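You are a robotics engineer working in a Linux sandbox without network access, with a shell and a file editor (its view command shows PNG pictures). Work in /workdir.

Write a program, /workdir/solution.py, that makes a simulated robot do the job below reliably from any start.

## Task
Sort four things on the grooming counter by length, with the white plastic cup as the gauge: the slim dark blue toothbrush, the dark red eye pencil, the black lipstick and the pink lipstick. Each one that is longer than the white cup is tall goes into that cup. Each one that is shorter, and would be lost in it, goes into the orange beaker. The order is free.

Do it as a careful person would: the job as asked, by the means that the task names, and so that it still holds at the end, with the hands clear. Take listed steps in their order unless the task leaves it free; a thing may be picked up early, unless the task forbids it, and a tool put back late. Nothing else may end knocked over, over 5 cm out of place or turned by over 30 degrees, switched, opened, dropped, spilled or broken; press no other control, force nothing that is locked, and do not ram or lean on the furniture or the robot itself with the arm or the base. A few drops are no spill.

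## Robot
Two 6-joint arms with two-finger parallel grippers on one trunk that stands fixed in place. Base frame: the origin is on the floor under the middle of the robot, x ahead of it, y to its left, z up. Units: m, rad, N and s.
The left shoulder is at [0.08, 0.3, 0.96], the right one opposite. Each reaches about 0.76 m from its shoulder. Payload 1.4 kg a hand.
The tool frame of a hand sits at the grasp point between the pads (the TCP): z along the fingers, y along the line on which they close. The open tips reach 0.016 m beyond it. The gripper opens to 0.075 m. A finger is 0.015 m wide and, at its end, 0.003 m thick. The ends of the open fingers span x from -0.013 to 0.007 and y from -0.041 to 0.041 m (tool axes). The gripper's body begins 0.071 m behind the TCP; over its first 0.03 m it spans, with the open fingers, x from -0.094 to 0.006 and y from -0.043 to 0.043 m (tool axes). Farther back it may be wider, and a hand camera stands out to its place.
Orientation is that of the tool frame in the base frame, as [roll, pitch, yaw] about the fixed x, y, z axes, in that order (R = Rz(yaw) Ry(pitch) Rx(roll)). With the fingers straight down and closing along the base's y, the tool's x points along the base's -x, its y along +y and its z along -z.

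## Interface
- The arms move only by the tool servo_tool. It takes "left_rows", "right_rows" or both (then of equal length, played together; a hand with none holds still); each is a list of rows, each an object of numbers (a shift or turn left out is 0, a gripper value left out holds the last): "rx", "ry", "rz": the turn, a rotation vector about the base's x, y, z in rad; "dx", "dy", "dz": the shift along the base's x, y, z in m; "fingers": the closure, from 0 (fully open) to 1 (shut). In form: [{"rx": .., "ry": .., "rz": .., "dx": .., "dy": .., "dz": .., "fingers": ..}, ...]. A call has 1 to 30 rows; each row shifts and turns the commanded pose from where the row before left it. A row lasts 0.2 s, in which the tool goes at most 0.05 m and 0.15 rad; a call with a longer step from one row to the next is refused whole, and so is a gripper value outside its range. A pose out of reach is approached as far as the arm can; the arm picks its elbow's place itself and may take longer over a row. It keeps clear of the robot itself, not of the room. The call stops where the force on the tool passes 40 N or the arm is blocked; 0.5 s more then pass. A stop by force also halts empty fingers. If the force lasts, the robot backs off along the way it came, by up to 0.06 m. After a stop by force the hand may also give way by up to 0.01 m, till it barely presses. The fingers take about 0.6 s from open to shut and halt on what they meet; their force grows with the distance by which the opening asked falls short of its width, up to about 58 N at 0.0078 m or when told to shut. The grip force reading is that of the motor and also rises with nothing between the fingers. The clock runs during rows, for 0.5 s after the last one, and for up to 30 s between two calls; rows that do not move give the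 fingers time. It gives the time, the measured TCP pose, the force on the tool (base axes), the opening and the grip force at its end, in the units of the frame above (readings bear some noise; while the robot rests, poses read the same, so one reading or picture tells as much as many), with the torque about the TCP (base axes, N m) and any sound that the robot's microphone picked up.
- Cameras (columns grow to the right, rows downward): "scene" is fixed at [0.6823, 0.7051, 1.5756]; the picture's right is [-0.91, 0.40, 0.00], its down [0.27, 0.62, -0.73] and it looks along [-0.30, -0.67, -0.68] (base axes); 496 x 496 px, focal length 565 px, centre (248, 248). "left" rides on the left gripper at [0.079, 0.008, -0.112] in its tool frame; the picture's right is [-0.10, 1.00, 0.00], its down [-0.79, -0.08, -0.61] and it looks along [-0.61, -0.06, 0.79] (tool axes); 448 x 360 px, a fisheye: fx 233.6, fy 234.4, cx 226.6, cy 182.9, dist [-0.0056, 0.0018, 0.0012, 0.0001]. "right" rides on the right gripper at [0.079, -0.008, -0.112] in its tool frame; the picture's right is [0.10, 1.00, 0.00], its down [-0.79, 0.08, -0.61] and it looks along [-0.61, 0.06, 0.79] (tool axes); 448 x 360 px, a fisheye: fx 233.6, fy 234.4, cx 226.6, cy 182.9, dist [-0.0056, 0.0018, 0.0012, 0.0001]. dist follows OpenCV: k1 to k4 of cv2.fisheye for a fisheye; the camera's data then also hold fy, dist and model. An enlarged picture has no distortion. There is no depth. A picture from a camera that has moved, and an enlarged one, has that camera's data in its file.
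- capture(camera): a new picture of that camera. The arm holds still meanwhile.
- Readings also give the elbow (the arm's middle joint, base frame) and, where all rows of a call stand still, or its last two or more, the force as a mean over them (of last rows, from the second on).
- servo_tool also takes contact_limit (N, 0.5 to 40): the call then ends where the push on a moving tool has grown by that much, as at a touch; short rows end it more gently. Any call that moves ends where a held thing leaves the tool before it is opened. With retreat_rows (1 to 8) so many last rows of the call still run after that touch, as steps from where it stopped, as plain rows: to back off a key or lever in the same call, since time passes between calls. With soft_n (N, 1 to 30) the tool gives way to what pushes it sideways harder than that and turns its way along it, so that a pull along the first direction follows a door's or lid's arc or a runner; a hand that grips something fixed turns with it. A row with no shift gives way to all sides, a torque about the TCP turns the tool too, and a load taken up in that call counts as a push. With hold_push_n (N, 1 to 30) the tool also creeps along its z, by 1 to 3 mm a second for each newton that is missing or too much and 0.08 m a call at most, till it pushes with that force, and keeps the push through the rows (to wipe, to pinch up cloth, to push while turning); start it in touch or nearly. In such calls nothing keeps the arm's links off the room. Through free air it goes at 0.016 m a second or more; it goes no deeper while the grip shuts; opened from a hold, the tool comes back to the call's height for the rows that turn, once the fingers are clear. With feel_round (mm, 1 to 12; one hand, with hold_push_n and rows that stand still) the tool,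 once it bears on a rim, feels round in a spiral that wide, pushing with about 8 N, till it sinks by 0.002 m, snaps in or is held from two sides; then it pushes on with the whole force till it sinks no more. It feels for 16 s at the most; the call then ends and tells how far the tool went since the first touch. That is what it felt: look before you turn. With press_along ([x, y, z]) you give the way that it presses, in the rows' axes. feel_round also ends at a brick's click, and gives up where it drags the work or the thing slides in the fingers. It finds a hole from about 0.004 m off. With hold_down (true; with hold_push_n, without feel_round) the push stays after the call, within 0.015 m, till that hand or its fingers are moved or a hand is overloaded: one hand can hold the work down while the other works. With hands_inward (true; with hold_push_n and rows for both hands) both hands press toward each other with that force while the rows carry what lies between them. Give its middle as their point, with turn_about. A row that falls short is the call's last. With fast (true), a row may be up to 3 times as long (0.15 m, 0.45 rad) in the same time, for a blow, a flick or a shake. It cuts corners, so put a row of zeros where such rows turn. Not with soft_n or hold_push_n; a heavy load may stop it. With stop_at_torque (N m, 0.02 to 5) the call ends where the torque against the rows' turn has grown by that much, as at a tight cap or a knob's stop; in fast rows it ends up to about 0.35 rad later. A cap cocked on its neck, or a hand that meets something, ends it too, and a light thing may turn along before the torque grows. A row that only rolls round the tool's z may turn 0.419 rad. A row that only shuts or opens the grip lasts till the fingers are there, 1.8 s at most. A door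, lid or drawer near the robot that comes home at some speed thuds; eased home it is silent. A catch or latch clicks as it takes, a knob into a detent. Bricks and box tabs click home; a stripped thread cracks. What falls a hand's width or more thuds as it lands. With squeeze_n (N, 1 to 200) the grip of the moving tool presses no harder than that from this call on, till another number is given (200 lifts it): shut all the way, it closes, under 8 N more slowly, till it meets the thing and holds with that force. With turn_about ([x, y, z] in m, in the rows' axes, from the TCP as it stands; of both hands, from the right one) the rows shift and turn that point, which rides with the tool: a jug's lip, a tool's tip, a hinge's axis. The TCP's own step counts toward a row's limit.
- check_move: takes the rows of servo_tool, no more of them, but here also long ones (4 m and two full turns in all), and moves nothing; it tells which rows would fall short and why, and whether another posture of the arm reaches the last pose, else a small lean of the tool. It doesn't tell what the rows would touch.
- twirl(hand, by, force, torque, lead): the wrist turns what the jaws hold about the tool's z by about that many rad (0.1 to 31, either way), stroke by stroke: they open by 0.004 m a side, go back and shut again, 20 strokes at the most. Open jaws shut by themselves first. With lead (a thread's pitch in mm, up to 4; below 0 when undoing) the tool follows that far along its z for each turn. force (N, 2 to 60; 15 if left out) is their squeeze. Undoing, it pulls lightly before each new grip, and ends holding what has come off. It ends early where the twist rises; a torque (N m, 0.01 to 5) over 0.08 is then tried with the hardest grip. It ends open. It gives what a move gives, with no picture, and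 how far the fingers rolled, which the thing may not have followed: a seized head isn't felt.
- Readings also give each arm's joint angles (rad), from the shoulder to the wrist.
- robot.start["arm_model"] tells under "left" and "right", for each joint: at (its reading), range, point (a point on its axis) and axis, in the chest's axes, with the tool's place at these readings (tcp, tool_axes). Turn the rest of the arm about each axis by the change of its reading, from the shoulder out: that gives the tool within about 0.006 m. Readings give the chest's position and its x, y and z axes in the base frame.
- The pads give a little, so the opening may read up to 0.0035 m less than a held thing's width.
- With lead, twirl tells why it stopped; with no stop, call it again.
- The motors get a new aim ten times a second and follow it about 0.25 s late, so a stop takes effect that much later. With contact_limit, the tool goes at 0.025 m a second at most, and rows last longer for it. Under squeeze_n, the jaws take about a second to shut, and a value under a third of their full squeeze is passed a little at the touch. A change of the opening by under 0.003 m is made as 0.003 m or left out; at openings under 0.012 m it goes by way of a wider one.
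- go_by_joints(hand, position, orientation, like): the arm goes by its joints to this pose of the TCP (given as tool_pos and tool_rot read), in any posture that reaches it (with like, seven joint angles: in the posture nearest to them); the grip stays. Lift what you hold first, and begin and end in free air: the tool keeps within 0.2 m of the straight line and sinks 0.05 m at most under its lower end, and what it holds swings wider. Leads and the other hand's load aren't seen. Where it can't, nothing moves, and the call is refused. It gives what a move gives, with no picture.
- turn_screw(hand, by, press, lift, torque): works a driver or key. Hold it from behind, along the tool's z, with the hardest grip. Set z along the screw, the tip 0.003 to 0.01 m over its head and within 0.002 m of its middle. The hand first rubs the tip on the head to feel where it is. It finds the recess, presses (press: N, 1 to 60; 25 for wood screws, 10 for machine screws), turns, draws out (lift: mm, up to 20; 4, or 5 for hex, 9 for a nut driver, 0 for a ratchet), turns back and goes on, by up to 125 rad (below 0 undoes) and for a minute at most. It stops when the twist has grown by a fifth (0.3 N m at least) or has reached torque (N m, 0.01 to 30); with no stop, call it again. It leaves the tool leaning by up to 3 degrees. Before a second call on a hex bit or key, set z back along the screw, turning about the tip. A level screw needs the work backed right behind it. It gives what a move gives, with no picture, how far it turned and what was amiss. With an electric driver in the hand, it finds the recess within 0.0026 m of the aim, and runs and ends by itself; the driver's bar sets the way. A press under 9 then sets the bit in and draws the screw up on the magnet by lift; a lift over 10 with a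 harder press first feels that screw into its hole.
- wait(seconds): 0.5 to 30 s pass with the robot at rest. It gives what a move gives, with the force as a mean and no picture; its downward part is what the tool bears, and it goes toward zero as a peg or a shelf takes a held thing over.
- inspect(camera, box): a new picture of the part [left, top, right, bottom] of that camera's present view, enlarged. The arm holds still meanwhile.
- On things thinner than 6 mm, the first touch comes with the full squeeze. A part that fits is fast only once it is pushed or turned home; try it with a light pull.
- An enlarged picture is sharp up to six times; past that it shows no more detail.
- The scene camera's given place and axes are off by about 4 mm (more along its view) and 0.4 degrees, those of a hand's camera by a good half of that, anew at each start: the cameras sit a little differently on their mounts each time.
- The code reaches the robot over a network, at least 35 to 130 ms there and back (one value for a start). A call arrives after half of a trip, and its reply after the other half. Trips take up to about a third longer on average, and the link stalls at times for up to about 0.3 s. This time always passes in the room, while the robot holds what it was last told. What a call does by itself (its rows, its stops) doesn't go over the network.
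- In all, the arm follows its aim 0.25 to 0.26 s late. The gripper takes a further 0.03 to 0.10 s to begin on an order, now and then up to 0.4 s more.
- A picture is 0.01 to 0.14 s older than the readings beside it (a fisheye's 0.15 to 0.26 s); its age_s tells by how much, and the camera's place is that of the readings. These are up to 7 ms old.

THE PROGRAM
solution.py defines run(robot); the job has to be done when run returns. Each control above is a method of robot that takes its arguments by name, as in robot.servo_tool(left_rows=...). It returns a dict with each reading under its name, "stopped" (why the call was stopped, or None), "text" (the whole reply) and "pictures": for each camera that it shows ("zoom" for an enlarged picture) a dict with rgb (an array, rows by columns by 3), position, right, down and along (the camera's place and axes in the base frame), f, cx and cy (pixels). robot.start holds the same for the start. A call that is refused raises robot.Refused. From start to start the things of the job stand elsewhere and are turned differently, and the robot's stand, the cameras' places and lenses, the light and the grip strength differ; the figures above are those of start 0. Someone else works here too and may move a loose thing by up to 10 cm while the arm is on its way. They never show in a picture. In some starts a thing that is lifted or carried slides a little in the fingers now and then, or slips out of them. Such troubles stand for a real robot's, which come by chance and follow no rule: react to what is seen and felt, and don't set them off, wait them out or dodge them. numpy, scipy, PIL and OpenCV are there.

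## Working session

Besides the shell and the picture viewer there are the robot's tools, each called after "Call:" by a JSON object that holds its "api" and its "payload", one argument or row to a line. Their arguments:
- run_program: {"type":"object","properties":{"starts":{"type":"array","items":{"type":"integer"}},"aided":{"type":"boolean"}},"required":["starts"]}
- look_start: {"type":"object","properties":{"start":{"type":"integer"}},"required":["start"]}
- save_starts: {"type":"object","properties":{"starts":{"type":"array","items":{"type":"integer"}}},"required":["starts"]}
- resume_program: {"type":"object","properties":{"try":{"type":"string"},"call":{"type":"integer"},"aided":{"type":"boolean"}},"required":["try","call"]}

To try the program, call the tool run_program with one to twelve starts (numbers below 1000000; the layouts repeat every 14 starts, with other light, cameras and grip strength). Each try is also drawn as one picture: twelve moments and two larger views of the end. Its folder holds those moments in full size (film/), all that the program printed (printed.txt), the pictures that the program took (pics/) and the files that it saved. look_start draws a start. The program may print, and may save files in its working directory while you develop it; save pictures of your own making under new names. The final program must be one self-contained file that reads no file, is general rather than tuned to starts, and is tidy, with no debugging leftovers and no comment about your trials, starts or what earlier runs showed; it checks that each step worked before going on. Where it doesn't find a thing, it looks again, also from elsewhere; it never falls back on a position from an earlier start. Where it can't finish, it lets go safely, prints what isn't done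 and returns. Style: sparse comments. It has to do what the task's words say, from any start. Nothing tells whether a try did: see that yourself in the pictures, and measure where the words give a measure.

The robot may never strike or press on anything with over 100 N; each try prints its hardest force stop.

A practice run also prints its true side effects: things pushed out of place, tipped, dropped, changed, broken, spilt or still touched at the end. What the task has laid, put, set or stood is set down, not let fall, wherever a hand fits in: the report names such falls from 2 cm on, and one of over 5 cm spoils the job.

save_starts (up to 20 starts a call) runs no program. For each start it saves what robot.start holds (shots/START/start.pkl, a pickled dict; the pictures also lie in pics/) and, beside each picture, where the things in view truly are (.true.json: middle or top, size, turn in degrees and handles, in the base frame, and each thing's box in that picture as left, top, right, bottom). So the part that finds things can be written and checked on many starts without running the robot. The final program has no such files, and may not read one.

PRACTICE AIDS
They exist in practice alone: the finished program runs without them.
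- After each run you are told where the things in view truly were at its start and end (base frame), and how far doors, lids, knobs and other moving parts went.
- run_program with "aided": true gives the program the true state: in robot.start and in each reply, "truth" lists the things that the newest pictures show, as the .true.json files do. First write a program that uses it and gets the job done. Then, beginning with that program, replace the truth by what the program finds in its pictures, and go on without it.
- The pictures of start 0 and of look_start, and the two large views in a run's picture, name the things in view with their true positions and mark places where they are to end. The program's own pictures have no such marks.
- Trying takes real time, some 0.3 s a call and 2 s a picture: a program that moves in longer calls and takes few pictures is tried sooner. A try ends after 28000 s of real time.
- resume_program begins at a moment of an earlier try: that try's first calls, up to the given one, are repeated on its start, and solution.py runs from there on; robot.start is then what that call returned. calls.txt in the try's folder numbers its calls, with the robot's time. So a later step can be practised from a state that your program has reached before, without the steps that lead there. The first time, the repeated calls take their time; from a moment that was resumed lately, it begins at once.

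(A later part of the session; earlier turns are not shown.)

View /workdir/dev/m0.png

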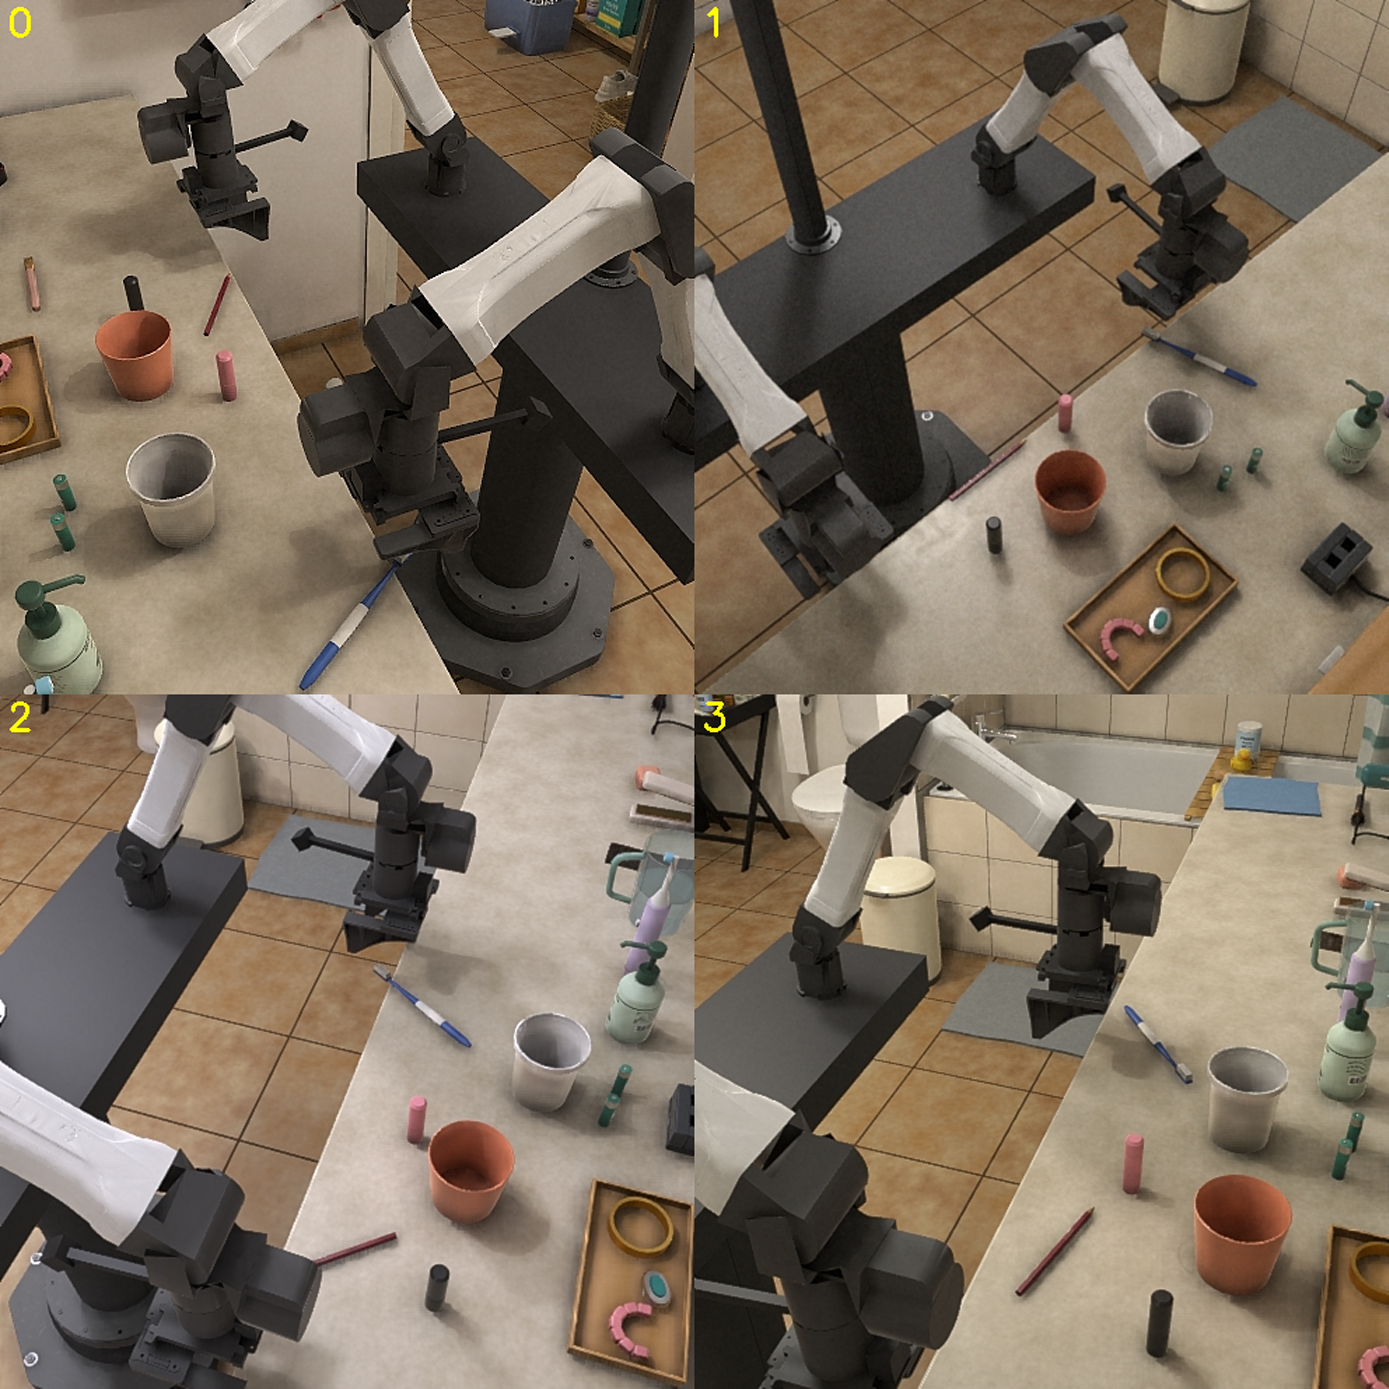

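View /workdir/dev/m1.png

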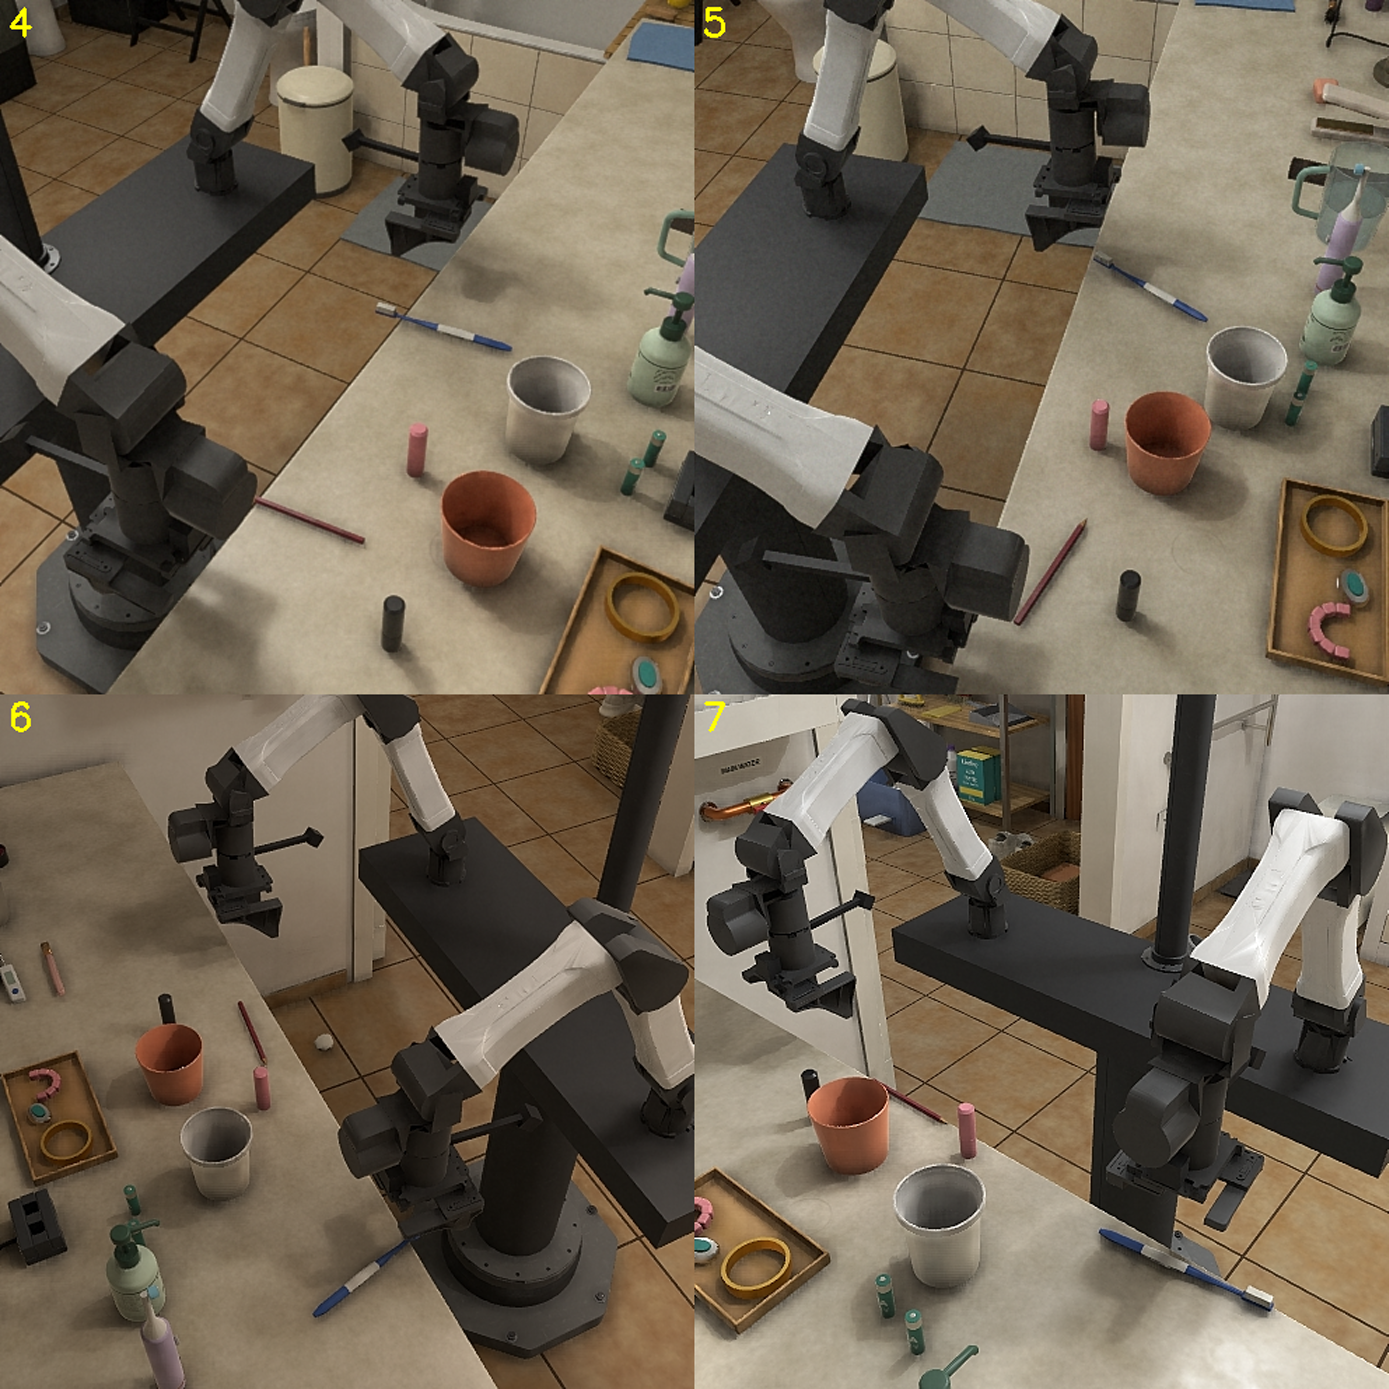

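View /workdir/dev/m2.png

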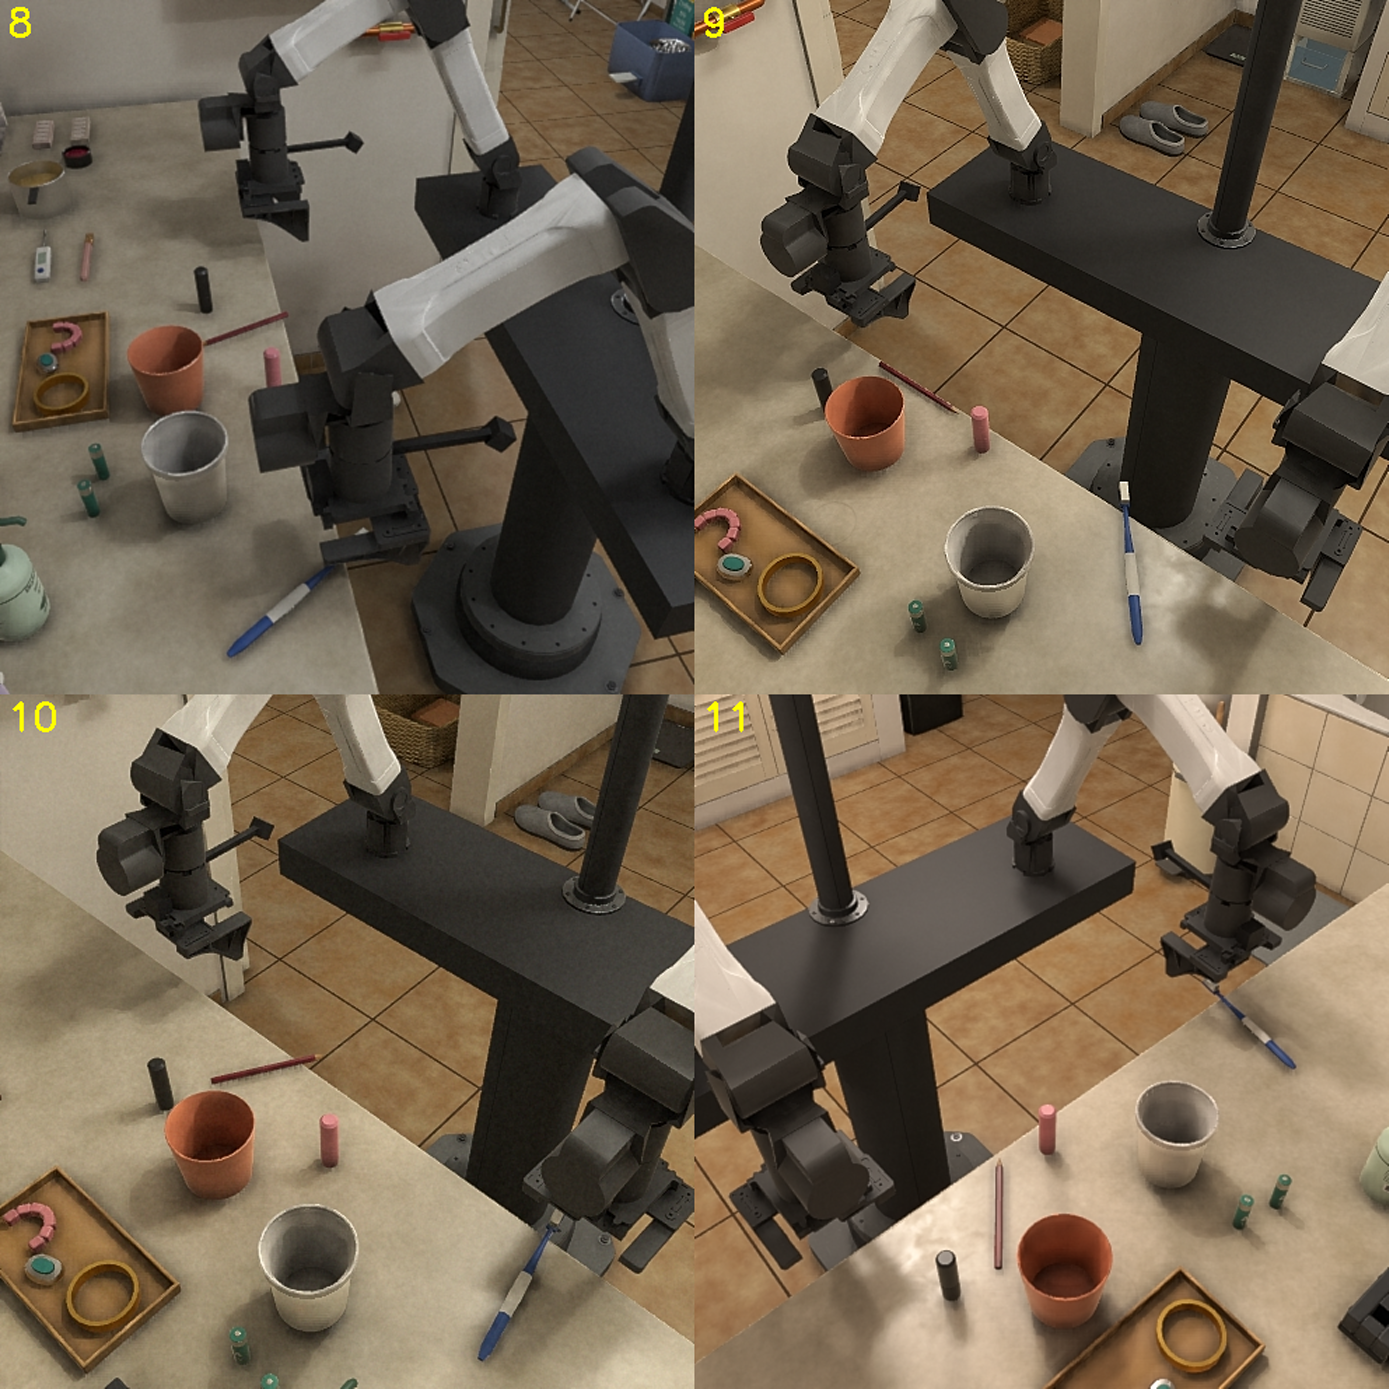

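View /workdir/dev/m3.png

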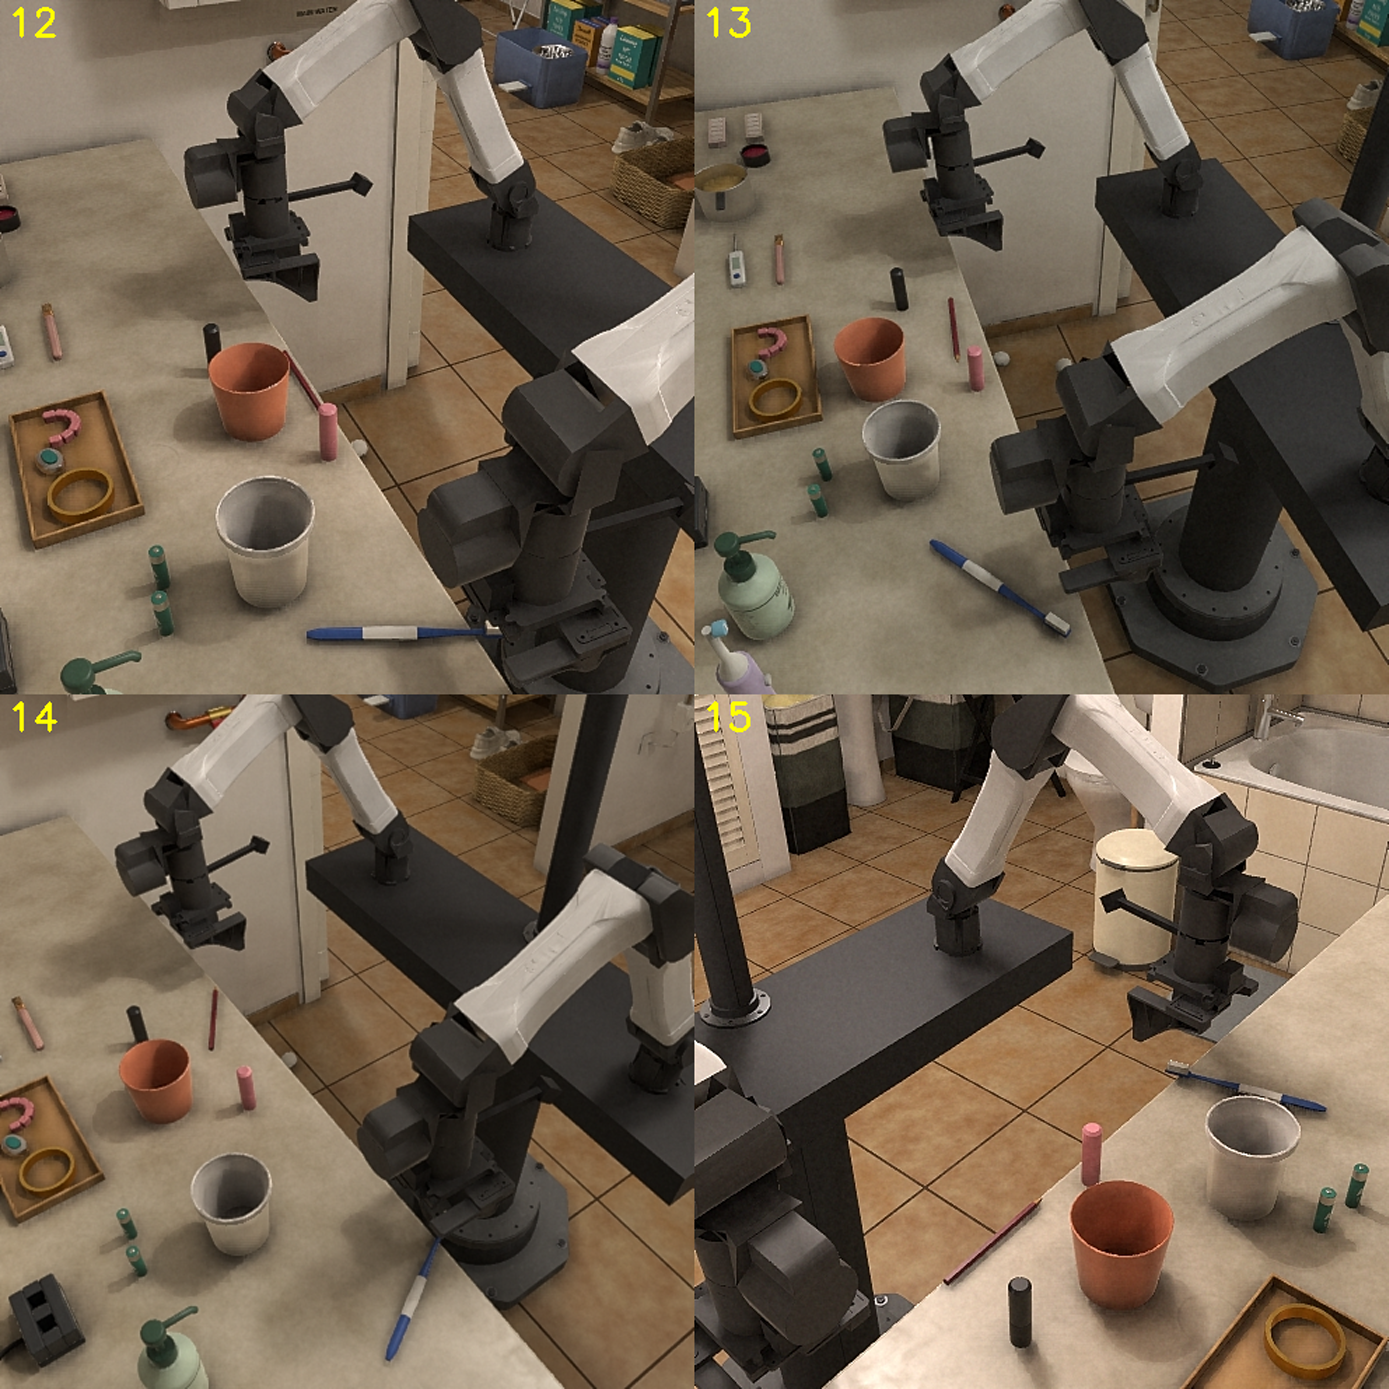

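```bash
cd /workdir; cat > dev/truth.py <<'E'
import json,glob
def truth(i):
    out=[];seen=set()
    for c in ['scene','left','right']:
        for t in json.load(open(f'/workdir/shots/{i}/pics/000_{c}.true.json'))['things']:
            k=(t['name'],tuple(t['centre']))
            if k not in seen: seen.add(k); out.append(t)
    return out
E
python3 -c "
import sys;sys.path.insert(0,'dev')
from truth import *
for i in range(20):
    print('---',i)
    for t in sorted(truth(i),key=lambda t:t['name']):
        if t['name'] in('eye pencil','rinsing cup','lipstick','measuring beaker','spare toothbrush'): print('  ',t['name'][:9].ljust(9),t['centre'],t['size'],t['yaw'],t['tilt'],t['foot_top_z'])
"
```

```text
--- 0
   eye penci [0.503, -0.157, 0.854] [0.125, 0.008, 0.007] -121.0 0 [0.85, 0.857]
   lipstick  [0.61, -0.173, 0.882] [0.02, 0.02, 0.064] 90.0 0 [0.85, 0.914]
   lipstick  [0.54, 0.017, 0.882] [0.02, 0.02, 0.064] 90.0 0 [0.85, 0.914]
   measuring [0.631, -0.052, 0.89] [0.09, 0.088, 0.08] -137.0 0 [0.85, 0.93]
   rinsing c [0.642, 0.176, 0.898] [0.088, 0.086, 0.096] 117.0 0 [0.85, 0.946]
   spare too [0.511, 0.35, 0.858] [0.011, 0.186, 0.017] 120.0 0 [0.85, 0.866]
--- 1
   eye penci [0.466, -0.078, 0.854] [0.125, 0.008, 0.007] 90.0 0 [0.85, 0.857]
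   lipstick  [0.556, -0.14, 0.882] [0.02, 0.02, 0.064] 90.0 0 [0.85, 0.914]
   lipstick  [0.486, 0.05, 0.882] [0.02, 0.02, 0.064] 90.0 0 [0.85, 0.914]
   measuring [0.581, -0.034, 0.89] [0.09, 0.088, 0.08] -43.0 0 [0.85, 0.93]
   rinsing c [0.616, 0.127, 0.898] [0.088, 0.086, 0.096] 102.0 0 [0.85, 0.946]
   spare too [0.535, 0.275, 0.858] [0.011, 0.186, 0.017] 106.0 0 [0.85, 0.866]
--- 2
   eye penci [0.522, -0.169, 0.854] [0.125, 0.008, 0.007] -141.0 0 [0.85, 0.857]
   lipstick  [0.628, -0.19, 0.882] [0.02, 0.02, 0.064] 90.0 0 [0.85, 0.914]
   lipstick  [0.558, 0.0, 0.882] [0.02, 0.02, 0.064] 90.0 0 [0.85, 0.914]
   measuring [0.629, -0.057, 0.89] [0.09, 0.088, 0.08] 94.0 0 [0.85, 0.93]
   rinsing c [0.686, 0.114, 0.898] [0.088, 0.086, 0.096] -79.0 0 [0.85, 0.946]
   spare too [0.512, 0.206, 0.858] [0.011, 0.186, 0.017] 57.0 0 [0.85, 0.866]
--- 3
   eye penci [0.527, -0.064, 0.854] [0.125, 0.008, 0.007] 74.0 0 [0.85, 0.857]
   lipstick  [0.647, -0.14, 0.882] [0.02, 0.02, 0.064] 90.0 0 [0.85, 0.914]
   lipstick  [0.577, 0.05, 0.882] [0.02, 0.02, 0.064] 90.0 0 [0.85, 0.914]
   measuring [0.697, -0.023, 0.89] [0.09, 0.088, 0.08] 110.0 0 [0.85, 0.93]
   rinsing c [0.673, 0.173, 0.898] [0.088, 0.086, 0.096] -7.0 0 [0.85, 0.946]
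   spare too [0.544, 0.32, 0.858] [0.011, 0.186, 0.017] -141.0 0 [0.85, 0.866]
--- 4
   eye penci [0.522, -0.165, 0.854] [0.125, 0.008, 0.007] -175.0 0 [0.85, 0.857]
   lipstick  [0.658, -0.24, 0.882] [0.02, 0.02, 0.064] 90.0 0 [0.85, 0.914]
   lipstick  [0.588, -0.05, 0.882] [0.02, 0.02, 0.064] 90.0 0 [0.85, 0.914]
   measuring [0.691, -0.113, 0.89] [0.09, 0.088, 0.08] 157.0 0 [0.85, 0.93]
   rinsing c [0.688, 0.055, 0.898] [0.088, 0.086, 0.096] -91.0 0 [0.85, 0.946]
   spare too [0.517, 0.172, 0.858] [0.011, 0.186, 0.017] 96.0 0 [0.85, 0.866]
--- 5
   eye penci [0.529, -0.184, 0.854] [0.125, 0.008, 0.007] 73.0 0 [0.85, 0.857]
   lipstick  [0.61, -0.204, 0.882] [0.02, 0.02, 0.064] 90.0 0 [0.85, 0.914]
   lipstick  [0.54, -0.014, 0.882] [0.02, 0.02, 0.064] 90.0 0 [0.85, 0.914]
   measuring [0.614, -0.027, 0.89] [0.09, 0.088, 0.08] -3.0 0 [0.85, 0.93]
   rinsing c [0.683, 0.078, 0.898] [0.088, 0.086, 0.096] -1.0 0 [0.85, 0.946]
   spare too [0.551, 0.253, 0.858] [0.011, 0.186, 0.017] 63.0 0 [0.85, 0.866]
--- 6
   eye penci [0.503, -0.1, 0.854] [0.125, 0.008, 0.007] 85.0 0 [0.85, 0.857]
   lipstick  [0.61, -0.152, 0.882] [0.02, 0.02, 0.064] 90.0 0 [0.85, 0.914]
   lipstick  [0.54, 0.038, 0.882] [0.02, 0.02, 0.064] 90.0 0 [0.85, 0.914]
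   measuring [0.637, -0.047, 0.89] [0.09, 0.088, 0.08] -76.0 0 [0.85, 0.93]
   rinsing c [0.634, 0.131, 0.898] [0.088, 0.086, 0.096] 173.0 0 [0.85, 0.946]
   spare too [0.518, 0.33, 0.858] [0.011, 0.186, 0.017] 106.0 0 [0.85, 0.866]
--- 7
   eye penci [0.467, -0.078, 0.854] [0.125, 0.008, 0.007] 90.0 0 [0.85, 0.857]
   lipstick  [0.557, -0.14, 0.882] [0.02, 0.02, 0.064] 90.0 0 [0.85, 0.914]
   lipstick  [0.487, 0.05, 0.882] [0.02, 0.02, 0.064] 90.0 0 [0.85, 0.914]
   measuring [0.569, -0.053, 0.89] [0.09, 0.088, 0.08] -143.0 0 [0.85, 0.93]
   rinsing c [0.619, 0.141, 0.898] [0.088, 0.086, 0.096] -87.0 0 [0.85, 0.946]
   spare too [0.479, 0.334, 0.858] [0.011, 0.186, 0.017] 8.0 0 [0.85, 0.866]
--- 8
   eye penci [0.511, -0.082, 0.854] [0.125, 0.008, 0.007] 18.0 0 [0.85, 0.857]
   lipstick  [0.564, -0.14, 0.882] [0.02, 0.02, 0.064] 90.0 0 [0.85, 0.914]
   lipstick  [0.494, 0.05, 0.882] [0.02, 0.02, 0.064] 90.0 0 [0.85, 0.914]
   measuring [0.618, 0.028, 0.89] [0.09, 0.088, 0.08] 14.0 0 [0.85, 0.93]
   rinsing c [0.604, 0.197, 0.898] [0.088, 0.086, 0.096] -106.0 0 [0.85, 0.946]
   spare too [0.51, 0.336, 0.858] [0.011, 0.186, 0.017] 122.0 0 [0.85, 0.866]
--- 9
   eye penci [0.468, -0.178, 0.854] [0.125, 0.008, 0.007] 90.0 0 [0.85, 0.857]
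   lipstick  [0.558, -0.24, 0.882] [0.02, 0.02, 0.064] 90.0 0 [0.85, 0.914]
   lipstick  [0.488, -0.05, 0.882] [0.02, 0.02, 0.064] 90.0 0 [0.85, 0.914]
   measuring [0.565, -0.155, 0.89] [0.09, 0.088, 0.08] 112.0 0 [0.85, 0.93]
   rinsing c [0.621, 0.074, 0.898] [0.088, 0.086, 0.096] -81.0 0 [0.85, 0.946]
   spare too [0.508, 0.174, 0.858] [0.011, 0.186, 0.017] 127.0 0 [0.85, 0.866]
--- 10
   eye penci [0.5, -0.11, 0.854] [0.125, 0.008, 0.007] 150.0 0 [0.85, 0.857]
   lipstick  [0.61, -0.155, 0.882] [0.02, 0.02, 0.064] 90.0 0 [0.85, 0.914]
   lipstick  [0.54, 0.035, 0.882] [0.02, 0.02, 0.064] 90.0 0 [0.85, 0.914]
   measuring [0.63, -0.043, 0.89] [0.09, 0.088, 0.08] -27.0 0 [0.85, 0.93]
   rinsing c [0.667, 0.131, 0.898] [0.088, 0.086, 0.096] 48.0 0 [0.85, 0.946]
   spare too [0.516, 0.269, 0.858] [0.011, 0.186, 0.017] 100.0 0 [0.85, 0.866]
--- 11
   eye penci [0.528, -0.149, 0.854] [0.125, 0.008, 0.007] 141.0 0 [0.85, 0.857]
   lipstick  [0.564, -0.24, 0.882] [0.02, 0.02, 0.064] 90.0 0 [0.85, 0.914]
   lipstick  [0.494, -0.05, 0.882] [0.02, 0.02, 0.064] 90.0 0 [0.85, 0.914]
   measuring [0.639, -0.156, 0.89] [0.09, 0.088, 0.08] 88.0 0 [0.85, 0.93]
   rinsing c [0.6, 0.039, 0.898] [0.088, 0.086, 0.096] 92.0 0 [0.85, 0.946]
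   spare too [0.516, 0.282, 0.858] [0.011, 0.186, 0.017] 79.0 0 [0.85, 0.866]
--- 12
   eye penci [0.471, -0.128, 0.854] [0.125, 0.008, 0.007] 90.0 0 [0.85, 0.857]
   lipstick  [0.491, 0.0, 0.882] [0.02, 0.02, 0.064] 90.0 0 [0.85, 0.914]
   measuring [0.547, -0.089, 0.89] [0.09, 0.088, 0.08] -94.0 0 [0.85, 0.93]
   rinsing c [0.606, 0.128, 0.898] [0.088, 0.086, 0.096] 72.0 0 [0.85, 0.946]
   spare too [0.514, 0.237, 0.858] [0.011, 0.186, 0.017] 66.0 0 [0.85, 0.866]
--- 13
   eye penci [0.5, -0.122, 0.854] [0.125, 0.008, 0.007] 82.0 0 [0.85, 0.857]
   lipstick  [0.564, -0.19, 0.882] [0.02, 0.02, 0.064] 90.0 0 [0.85, 0.914]
   lipstick  [0.494, 0.0, 0.882] [0.02, 0.02, 0.064] 90.0 0 [0.85, 0.914]
   measuring [0.621, -0.047, 0.89] [0.09, 0.088, 0.08] 67.0 0 [0.85, 0.93]
   rinsing c [0.606, 0.123, 0.898] [0.088, 0.086, 0.096] 65.0 0 [0.85, 0.946]
   spare too [0.543, 0.29, 0.858] [0.011, 0.186, 0.017] 38.0 0 [0.85, 0.866]
--- 14
   eye penci [0.503, -0.157, 0.854] [0.125, 0.008, 0.007] -121.0 0 [0.85, 0.857]
   lipstick  [0.61, -0.173, 0.882] [0.02, 0.02, 0.064] 90.0 0 [0.85, 0.914]
   lipstick  [0.54, 0.017, 0.882] [0.02, 0.02, 0.064] 90.0 0 [0.85, 0.914]
   measuring [0.631, -0.052, 0.89] [0.09, 0.088, 0.08] -137.0 0 [0.85, 0.93]
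   rinsing c [0.642, 0.176, 0.898] [0.088, 0.086, 0.096] 117.0 0 [0.85, 0.946]
   spare too [0.511, 0.35, 0.858] [0.011, 0.186, 0.017] 120.0 0 [0.85, 0.866]
--- 15
   eye penci [0.466, -0.078, 0.854] [0.125, 0.008, 0.007] 90.0 0 [0.85, 0.857]
   lipstick  [0.556, -0.14, 0.882] [0.02, 0.02, 0.064] 90.0 0 [0.85, 0.914]
   lipstick  [0.486, 0.05, 0.882] [0.02, 0.02, 0.064] 90.0 0 [0.85, 0.914]
   measuring [0.581, -0.034, 0.89] [0.09, 0.088, 0.08] -43.0 0 [0.85, 0.93]
   rinsing c [0.616, 0.127, 0.898] [0.088, 0.086, 0.096] 102.0 0 [0.85, 0.946]
   spare too [0.535, 0.275, 0.858] [0.011, 0.186, 0.017] 106.0 0 [0.85, 0.866]
--- 16
   eye penci [0.522, -0.169, 0.854] [0.125, 0.008, 0.007] -141.0 0 [0.85, 0.857]
   lipstick  [0.628, -0.19, 0.882] [0.02, 0.02, 0.064] 90.0 0 [0.85, 0.914]
   lipstick  [0.558, 0.0, 0.882] [0.02, 0.02, 0.064] 90.0 0 [0.85, 0.914]
   measuring [0.629, -0.057, 0.89] [0.09, 0.088, 0.08] 94.0 0 [0.85, 0.93]
   rinsing c [0.686, 0.114, 0.898] [0.088, 0.086, 0.096] -79.0 0 [0.85, 0.946]
   spare too [0.512, 0.206, 0.858] [0.011, 0.186, 0.017] 57.0 0 [0.85, 0.866]
--- 17
   eye penci [0.527, -0.064, 0.854] [0.125, 0.008, 0.007] 74.0 0 [0.85, 0.857]
   lipstick  [0.647, -0.14, 0.882] [0.02, 0.02, 0.064] 90.0 0 [0.85, 0.914]
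   lipstick  [0.577, 0.05, 0.882] [0.02, 0.02, 0.064] 90.0 0 [0.85, 0.914]
   measuring [0.697, -0.023, 0.89] [0.09, 0.088, 0.08] 110.0 0 [0.85, 0.93]
   rinsing c [0.673, 0.173, 0.898] [0.088, 0.086, 0.096] -7.0 0 [0.85, 0.946]
   spare too [0.544, 0.32, 0.858] [0.011, 0.186, 0.017] -141.0 0 [0.85, 0.866]
--- 18
   eye penci [0.522, -0.165, 0.854] [0.125, 0.008, 0.007] -175.0 0 [0.85, 0.857]
   lipstick  [0.658, -0.24, 0.882] [0.02, 0.02, 0.064] 90.0 0 [0.85, 0.914]
   lipstick  [0.588, -0.05, 0.882] [0.02, 0.02, 0.064] 90.0 0 [0.85, 0.914]
   measuring [0.691, -0.113, 0.89] [0.09, 0.088, 0.08] 157.0 0 [0.85, 0.93]
   rinsing c [0.688, 0.055, 0.898] [0.088, 0.086, 0.096] -91.0 0 [0.85, 0.946]
   spare too [0.517, 0.172, 0.858] [0.011, 0.186, 0.017] 96.0 0 [0.85, 0.866]
--- 19
   eye penci [0.529, -0.184, 0.854] [0.125, 0.008, 0.007] 73.0 0 [0.85, 0.857]
   lipstick  [0.61, -0.204, 0.882] [0.02, 0.02, 0.064] 90.0 0 [0.85, 0.914]
   lipstick  [0.54, -0.014, 0.882] [0.02, 0.02, 0.064] 90.0 0 [0.85, 0.914]
   measuring [0.614, -0.027, 0.89] [0.09, 0.088, 0.08] -3.0 0 [0.85, 0.93]
   rinsing c [0.683, 0.078, 0.898] [0.088, 0.086, 0.096] -1.0 0 [0.85, 0.946]
   spare too [0.551, 0.253, 0.858] [0.011, 0.186, 0.017] 63.0 0 [0.85, 0.866]
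```

```bash
cd /workdir; cat > dev/kin0.py <<'E'
import pickle,numpy as np
from scipy.spatial.transform import Rotation as Rot
np.set_printoptions(precision=4,suppress=True,linewidth=160)
for st in (0,1,5):
  s=pickle.load(open(f'shots/{st}/start.pkl','rb'))
  for h in('left','right'):
    m=s['arm_model'][h]
    idx=[0,1,3,4,5,6]
    at=np.array(m['at'])[idx];P=np.array(m['point'])[idx];A=np.array(m['axis'])[idx]
    q=np.array([0,0,np.pi/2,0,np.pi/2,0])
    R=np.eye(3);t=np.zeros(3)
    print(st,h)
    for i in range(6):
        print('  ',R@P[i]+t,R@A[i])
        Ri=Rot.from_rotvec(A[i]/np.linalg.norm(A[i])*(q[i]-at[i])).as_matrix()
        t=t+R@(P[i]-Ri@P[i]);R=R@Ri
    print('  tcp',R@m['tcp']+t,(R@np.array(m['tool_axes']).T).T.ravel())
E
python3 dev/kin0.py; python3 -c "
import sys;sys.path.insert(0,'dev')
from truth import *
for i in (1,13,2,8):
    print('---',i)
    for t in sorted(truth(i),key=lambda t:t['centre'][1]):
        if 'size' in t and t['name'] not in('eye pencil','rinsing cup','lipstick','measuring beaker','spare toothbrush','lipstick cap') and i in (1,13): print('  ',t['name'],t['centre'],t['size'],t['foot_top_z'])
for i in range(14):
    print(i,[t['centre'] for t in truth(i) if t['name']=='rechargeable battery'])
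"
```

```text
0 left
   [ 0.06    0.3    -0.0409] [ 0.  0. -1.]
   [0.08 0.3  0.  ] [-0.0001  1.      0.    ]
   [0.08  0.3   0.264] [-0.0001  1.      0.    ]
   [0.325 0.3   0.324] [-0.0001  1.      0.    ]
   [0.399  0.3    0.3635] [0.0001 0.     1.    ]
   [0.4343 0.3    0.324 ] [-1. -0.  0.]
  tcp [0.5653 0.3    0.28  ] [-0.      0.     -1.      0.      1.      0.0001  1.      0.     -0.    ]
0 right
   [ 0.06   -0.3    -0.0409] [0. 0. 1.]
   [ 0.08 -0.3  -0.  ] [0.0001 1.     0.    ]
   [ 0.0799 -0.2999  0.264 ] [ 0.0001  1.     -0.    ]
   [ 0.3251 -0.3     0.324 ] [0.0001 1.     0.    ]
   [ 0.399  -0.3     0.3634] [ 0.0001 -0.     -1.    ]
   [ 0.4343 -0.3001  0.3239] [ 1.     -0.0001  0.0001]
  tcp [ 0.5653 -0.3     0.2799] [ 0.0001 -0.0001 -1.0001  0.0001  1.     -0.      1.     -0.0001  0.0001]
1 left
   [ 0.06    0.3    -0.0409] [ 0.  0. -1.]
   [0.08 0.3  0.  ] [0.0001 1.     0.    ]
   [0.08  0.3   0.264] [0.0001 1.     0.    ]
   [0.325  0.2999 0.324 ] [0.0001 1.     0.    ]
   [0.399  0.3    0.3636] [-0.0001  0.      1.    ]
   [0.4343 0.3    0.3241] [-1.      0.0001 -0.    ]
  tcp [0.5653 0.3    0.28  ] [ 0.      0.     -1.      0.0002  1.     -0.      1.     -0.0001  0.    ]
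1 right
   [ 0.06   -0.3    -0.0409] [0. 0. 1.]
   [ 0.08 -0.3  -0.  ] [-0.0001  1.      0.    ]
   [ 0.08  -0.3    0.264] [-0.0001  1.      0.    ]
   [ 0.325 -0.3    0.324] [-0.0001  1.      0.    ]
   [ 0.3991 -0.3     0.3635] [-0. -0. -1.]
   [ 0.4343 -0.3     0.324 ] [ 1.      0.0001 -0.    ]
  tcp [ 0.5654 -0.2999  0.28  ] [ 0.      0.0001 -1.     -0.0001  1.      0.0001  1.      0.0001 -0.    ]
5 left
   [ 0.06    0.3    -0.0409] [ 0.  0. -1.]
   [0.08 0.3  0.  ] [-0.0001  1.      0.    ]
   [0.08   0.2999 0.264 ] [-0.0001  1.      0.    ]
   [0.325 0.3   0.324] [-0.0001  1.      0.    ]
   [0.399  0.3    0.3634] [0. 0. 1.]
   [0.4343 0.3    0.324 ] [-1.     -0.0001  0.0001]
  tcp [0.5653 0.3    0.28  ] [-0.0001  0.     -1.     -0.0001  1.      0.0001  1.      0.0001 -0.0001]
5 right
   [ 0.06   -0.3    -0.0409] [0. 0. 1.]
   [ 0.08 -0.3   0.  ] [0. 1. 0.]
   [ 0.08  -0.3    0.264] [0. 1. 0.]
   [ 0.325 -0.3    0.324] [ 0.  1. -0.]
   [ 0.399  -0.3     0.3635] [ 0. -0. -1.]
   [ 0.4343 -0.3     0.324 ] [ 1. -0. -0.]
  tcp [ 0.5653 -0.3     0.2799] [-0.0001  0.     -1.      0.0001  1.     -0.      1.     -0.     -0.    ]
--- 1
   mouth guard [0.746, -0.11, 0.86] [0.055, 0.038, 0.012] [0.854, 0.866]
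   rechargeable battery [0.696, 0.14, 0.875] [0.014, 0.014, 0.05] [0.85, 0.9]
   rechargeable battery [0.706, 0.19, 0.875] [0.014, 0.014, 0.05] [0.85, 0.9]
   brush soap bottle [0.78, 0.3, 0.906] [0.056, 0.056, 0.112] [0.85, 0.962]
   electric toothbrush [0.78, 0.41, 0.95] [0.03, 0.03, 0.2] [0.85, 1.05]
--- 13
   gel brush [0.735, -0.361, 0.856] [0.132, 0.014, 0.012] [0.85, 0.862]
   mouth guard [0.754, -0.16, 0.86] [0.055, 0.038, 0.012] [0.854, 0.866]
   rechargeable battery [0.704, 0.09, 0.875] [0.014, 0.014, 0.05] [0.85, 0.9]
   rechargeable battery [0.714, 0.14, 0.875] [0.014, 0.014, 0.05] [0.85, 0.9]
   brush soap bottle [0.78, 0.25, 0.906] [0.056, 0.056, 0.112] [0.85, 0.962]
   electric toothbrush [0.78, 0.36, 0.95] [0.03, 0.03, 0.2] [0.85, 1.05]
--- 2
--- 8
0 [[0.76, 0.157, 0.875], [0.75, 0.107, 0.875]]
1 [[0.706, 0.19, 0.875], [0.696, 0.14, 0.875]]
2 []
3 [[0.797, 0.19, 0.875], [0.787, 0.14, 0.875]]
4 []
5 [[0.76, 0.126, 0.875]]
6 [[0.76, 0.178, 0.875], [0.75, 0.128, 0.875]]
7 [[0.707, 0.19, 0.875], [0.697, 0.14, 0.875]]
8 [[0.714, 0.19, 0.875], [0.704, 0.14, 0.875]]
9 [[0.708, 0.09, 0.875]]
10 [[0.76, 0.175, 0.875], [0.75, 0.125, 0.875]]
11 [[0.714, 0.09, 0.875]]
12 [[0.711, 0.14, 0.875], [0.701, 0.09, 0.875]]
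13 [[0.714, 0.14, 0.875], [0.704, 0.09, 0.875]]
```

```bash
cd /workdir; cat > dev/base.py <<'E'
import numpy as np, cv2, pickle
from scipy.spatial.transform import Rotation as Rot
np.set_printoptions(precision=4,suppress=True,linewidth=160)
SIDE={'left':1.0,'right':-1.0}
def rpy(r): return Rot.from_euler('xyz',r).as_matrix()
def rv(v): return Rot.from_rotvec(v).as_matrix()
def lg(R): return Rot.from_matrix(R).as_rotvec()
def orient(az,pitch,roll=0.0,side=0.0):
    "az heading, pitch outward from straight down, side tilt, roll about tool z (deg)"
    az,pitch,roll,side=np.radians([az,pitch,roll,side])
    R0=np.diag([-1.0,1,-1])
    return rv([0,0,az])@rv([0,-pitch,0])@rv([side,0,0])@R0@rv([0,0,roll])
class Arm:
    def __init__(s,robot,h):
        s.r=robot;s.h=h;s.last=robot.start
        s.p=np.array(robot.start[h+'_tool_pos']);s.R=rpy(robot.start[h+'_tool_rot'])
    def meas(s): return np.array(s.last[s.h+'_tool_pos']),rpy(s.last[s.h+'_tool_rot'])
    def go(s,p,R,step=0.03,f=None,**kw):
        p=np.array(p,float)
        d=p-s.p;w=lg(R@s.R.T)
        n=max(1,int(np.ceil(max(np.linalg.norm(d)/step,np.linalg.norm(w)/0.12))))
        row=dict(zip(['dx','dy','dz','rx','ry','rz'],map(float,np.r_[d,w]/n)))
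        if f is not None: row['fingers']=f
        while n>0:
            k=min(n,30);n-=k
            s.last=s.r.servo_tool(**{s.h+'_rows':[row]*k},**kw)
        s.p=p;s.R=R
        mp,mR=s.meas()
        print(s.h,'go',p,'err',(mp-p)*1000,np.degrees(lg(mR@R.T)),s.last['stopped'],s.last[s.h+'_wrist_force'],s.last['clock'])
        return s.last
E
cat dev/base.py > solution.py; cat >> solution.py <<'E'
def run(robot):
    log=[]
    def rec(tag,r):
        log.append((tag,r)); return r
    rec('start',robot.start)
    A={h:Arm(robot,h) for h in SIDE}
    r=robot.servo_tool(left_rows=[{}]*2,right_rows=[{}]*2); print(r['text']); print(list(r), list(r['pictures']))
    for h,a in A.items():
        s=SIDE[h]
        a.go([0.38,0.3*s,1.05],orient(0,0))
        print(a.last['text'])
        for p,o in [([0.40,0.15*s,1.08],(-25*s,10,0,0)),([0.45,0.1*s,1.05],(-25*s,20,0,0)),([0.48,0.05*s,1.02],(-30*s,10,0,0)),([0.55,0.05*s,1.05],(-25*s,30,0,0)),
                    ([0.55,0.1*s,1.05],(-25*s,20,60*s,0)),([0.55,0.0*s,1.05],(-25*s,20,-60*s,0)),([0.5,0.15*s,1.02],(-15*s,5,90*s,0)),([0.55,0.05*s,1.0],(-25*s,45,0,0)),([0.5,0.05*s,0.98],(-30*s,60,0,0)),([0.45,0.1*s,1.05],(-25*s,20,0,0))]:
            rec(h+'_move',a.go(p,orient(*o)))
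            rec(h,robot.capture(camera=h))
        r=rec('scene',robot.capture(camera='scene'))
        a.go([0.3,0.35*s,1.1],orient(10*s,0))
    r=rec('scene',robot.capture(camera='scene'))
    r=rec('zoom',robot.inspect(camera='scene',box=[40,200,180,340])); print(r['text']); print({k:(v if k!='rgb' else v.shape) for k,v in r['pictures']['zoom'].items()})
    r=rec('zoomh',robot.inspect(camera='left',box=[160,120,290,250])); print(r['text']); print({k:(v if k!='rgb' else v.shape) for k,v in r['pictures']['zoom'].items()})
    pickle.dump(log,open('log.pkl','wb'))
E
```

```text
(no output)
```

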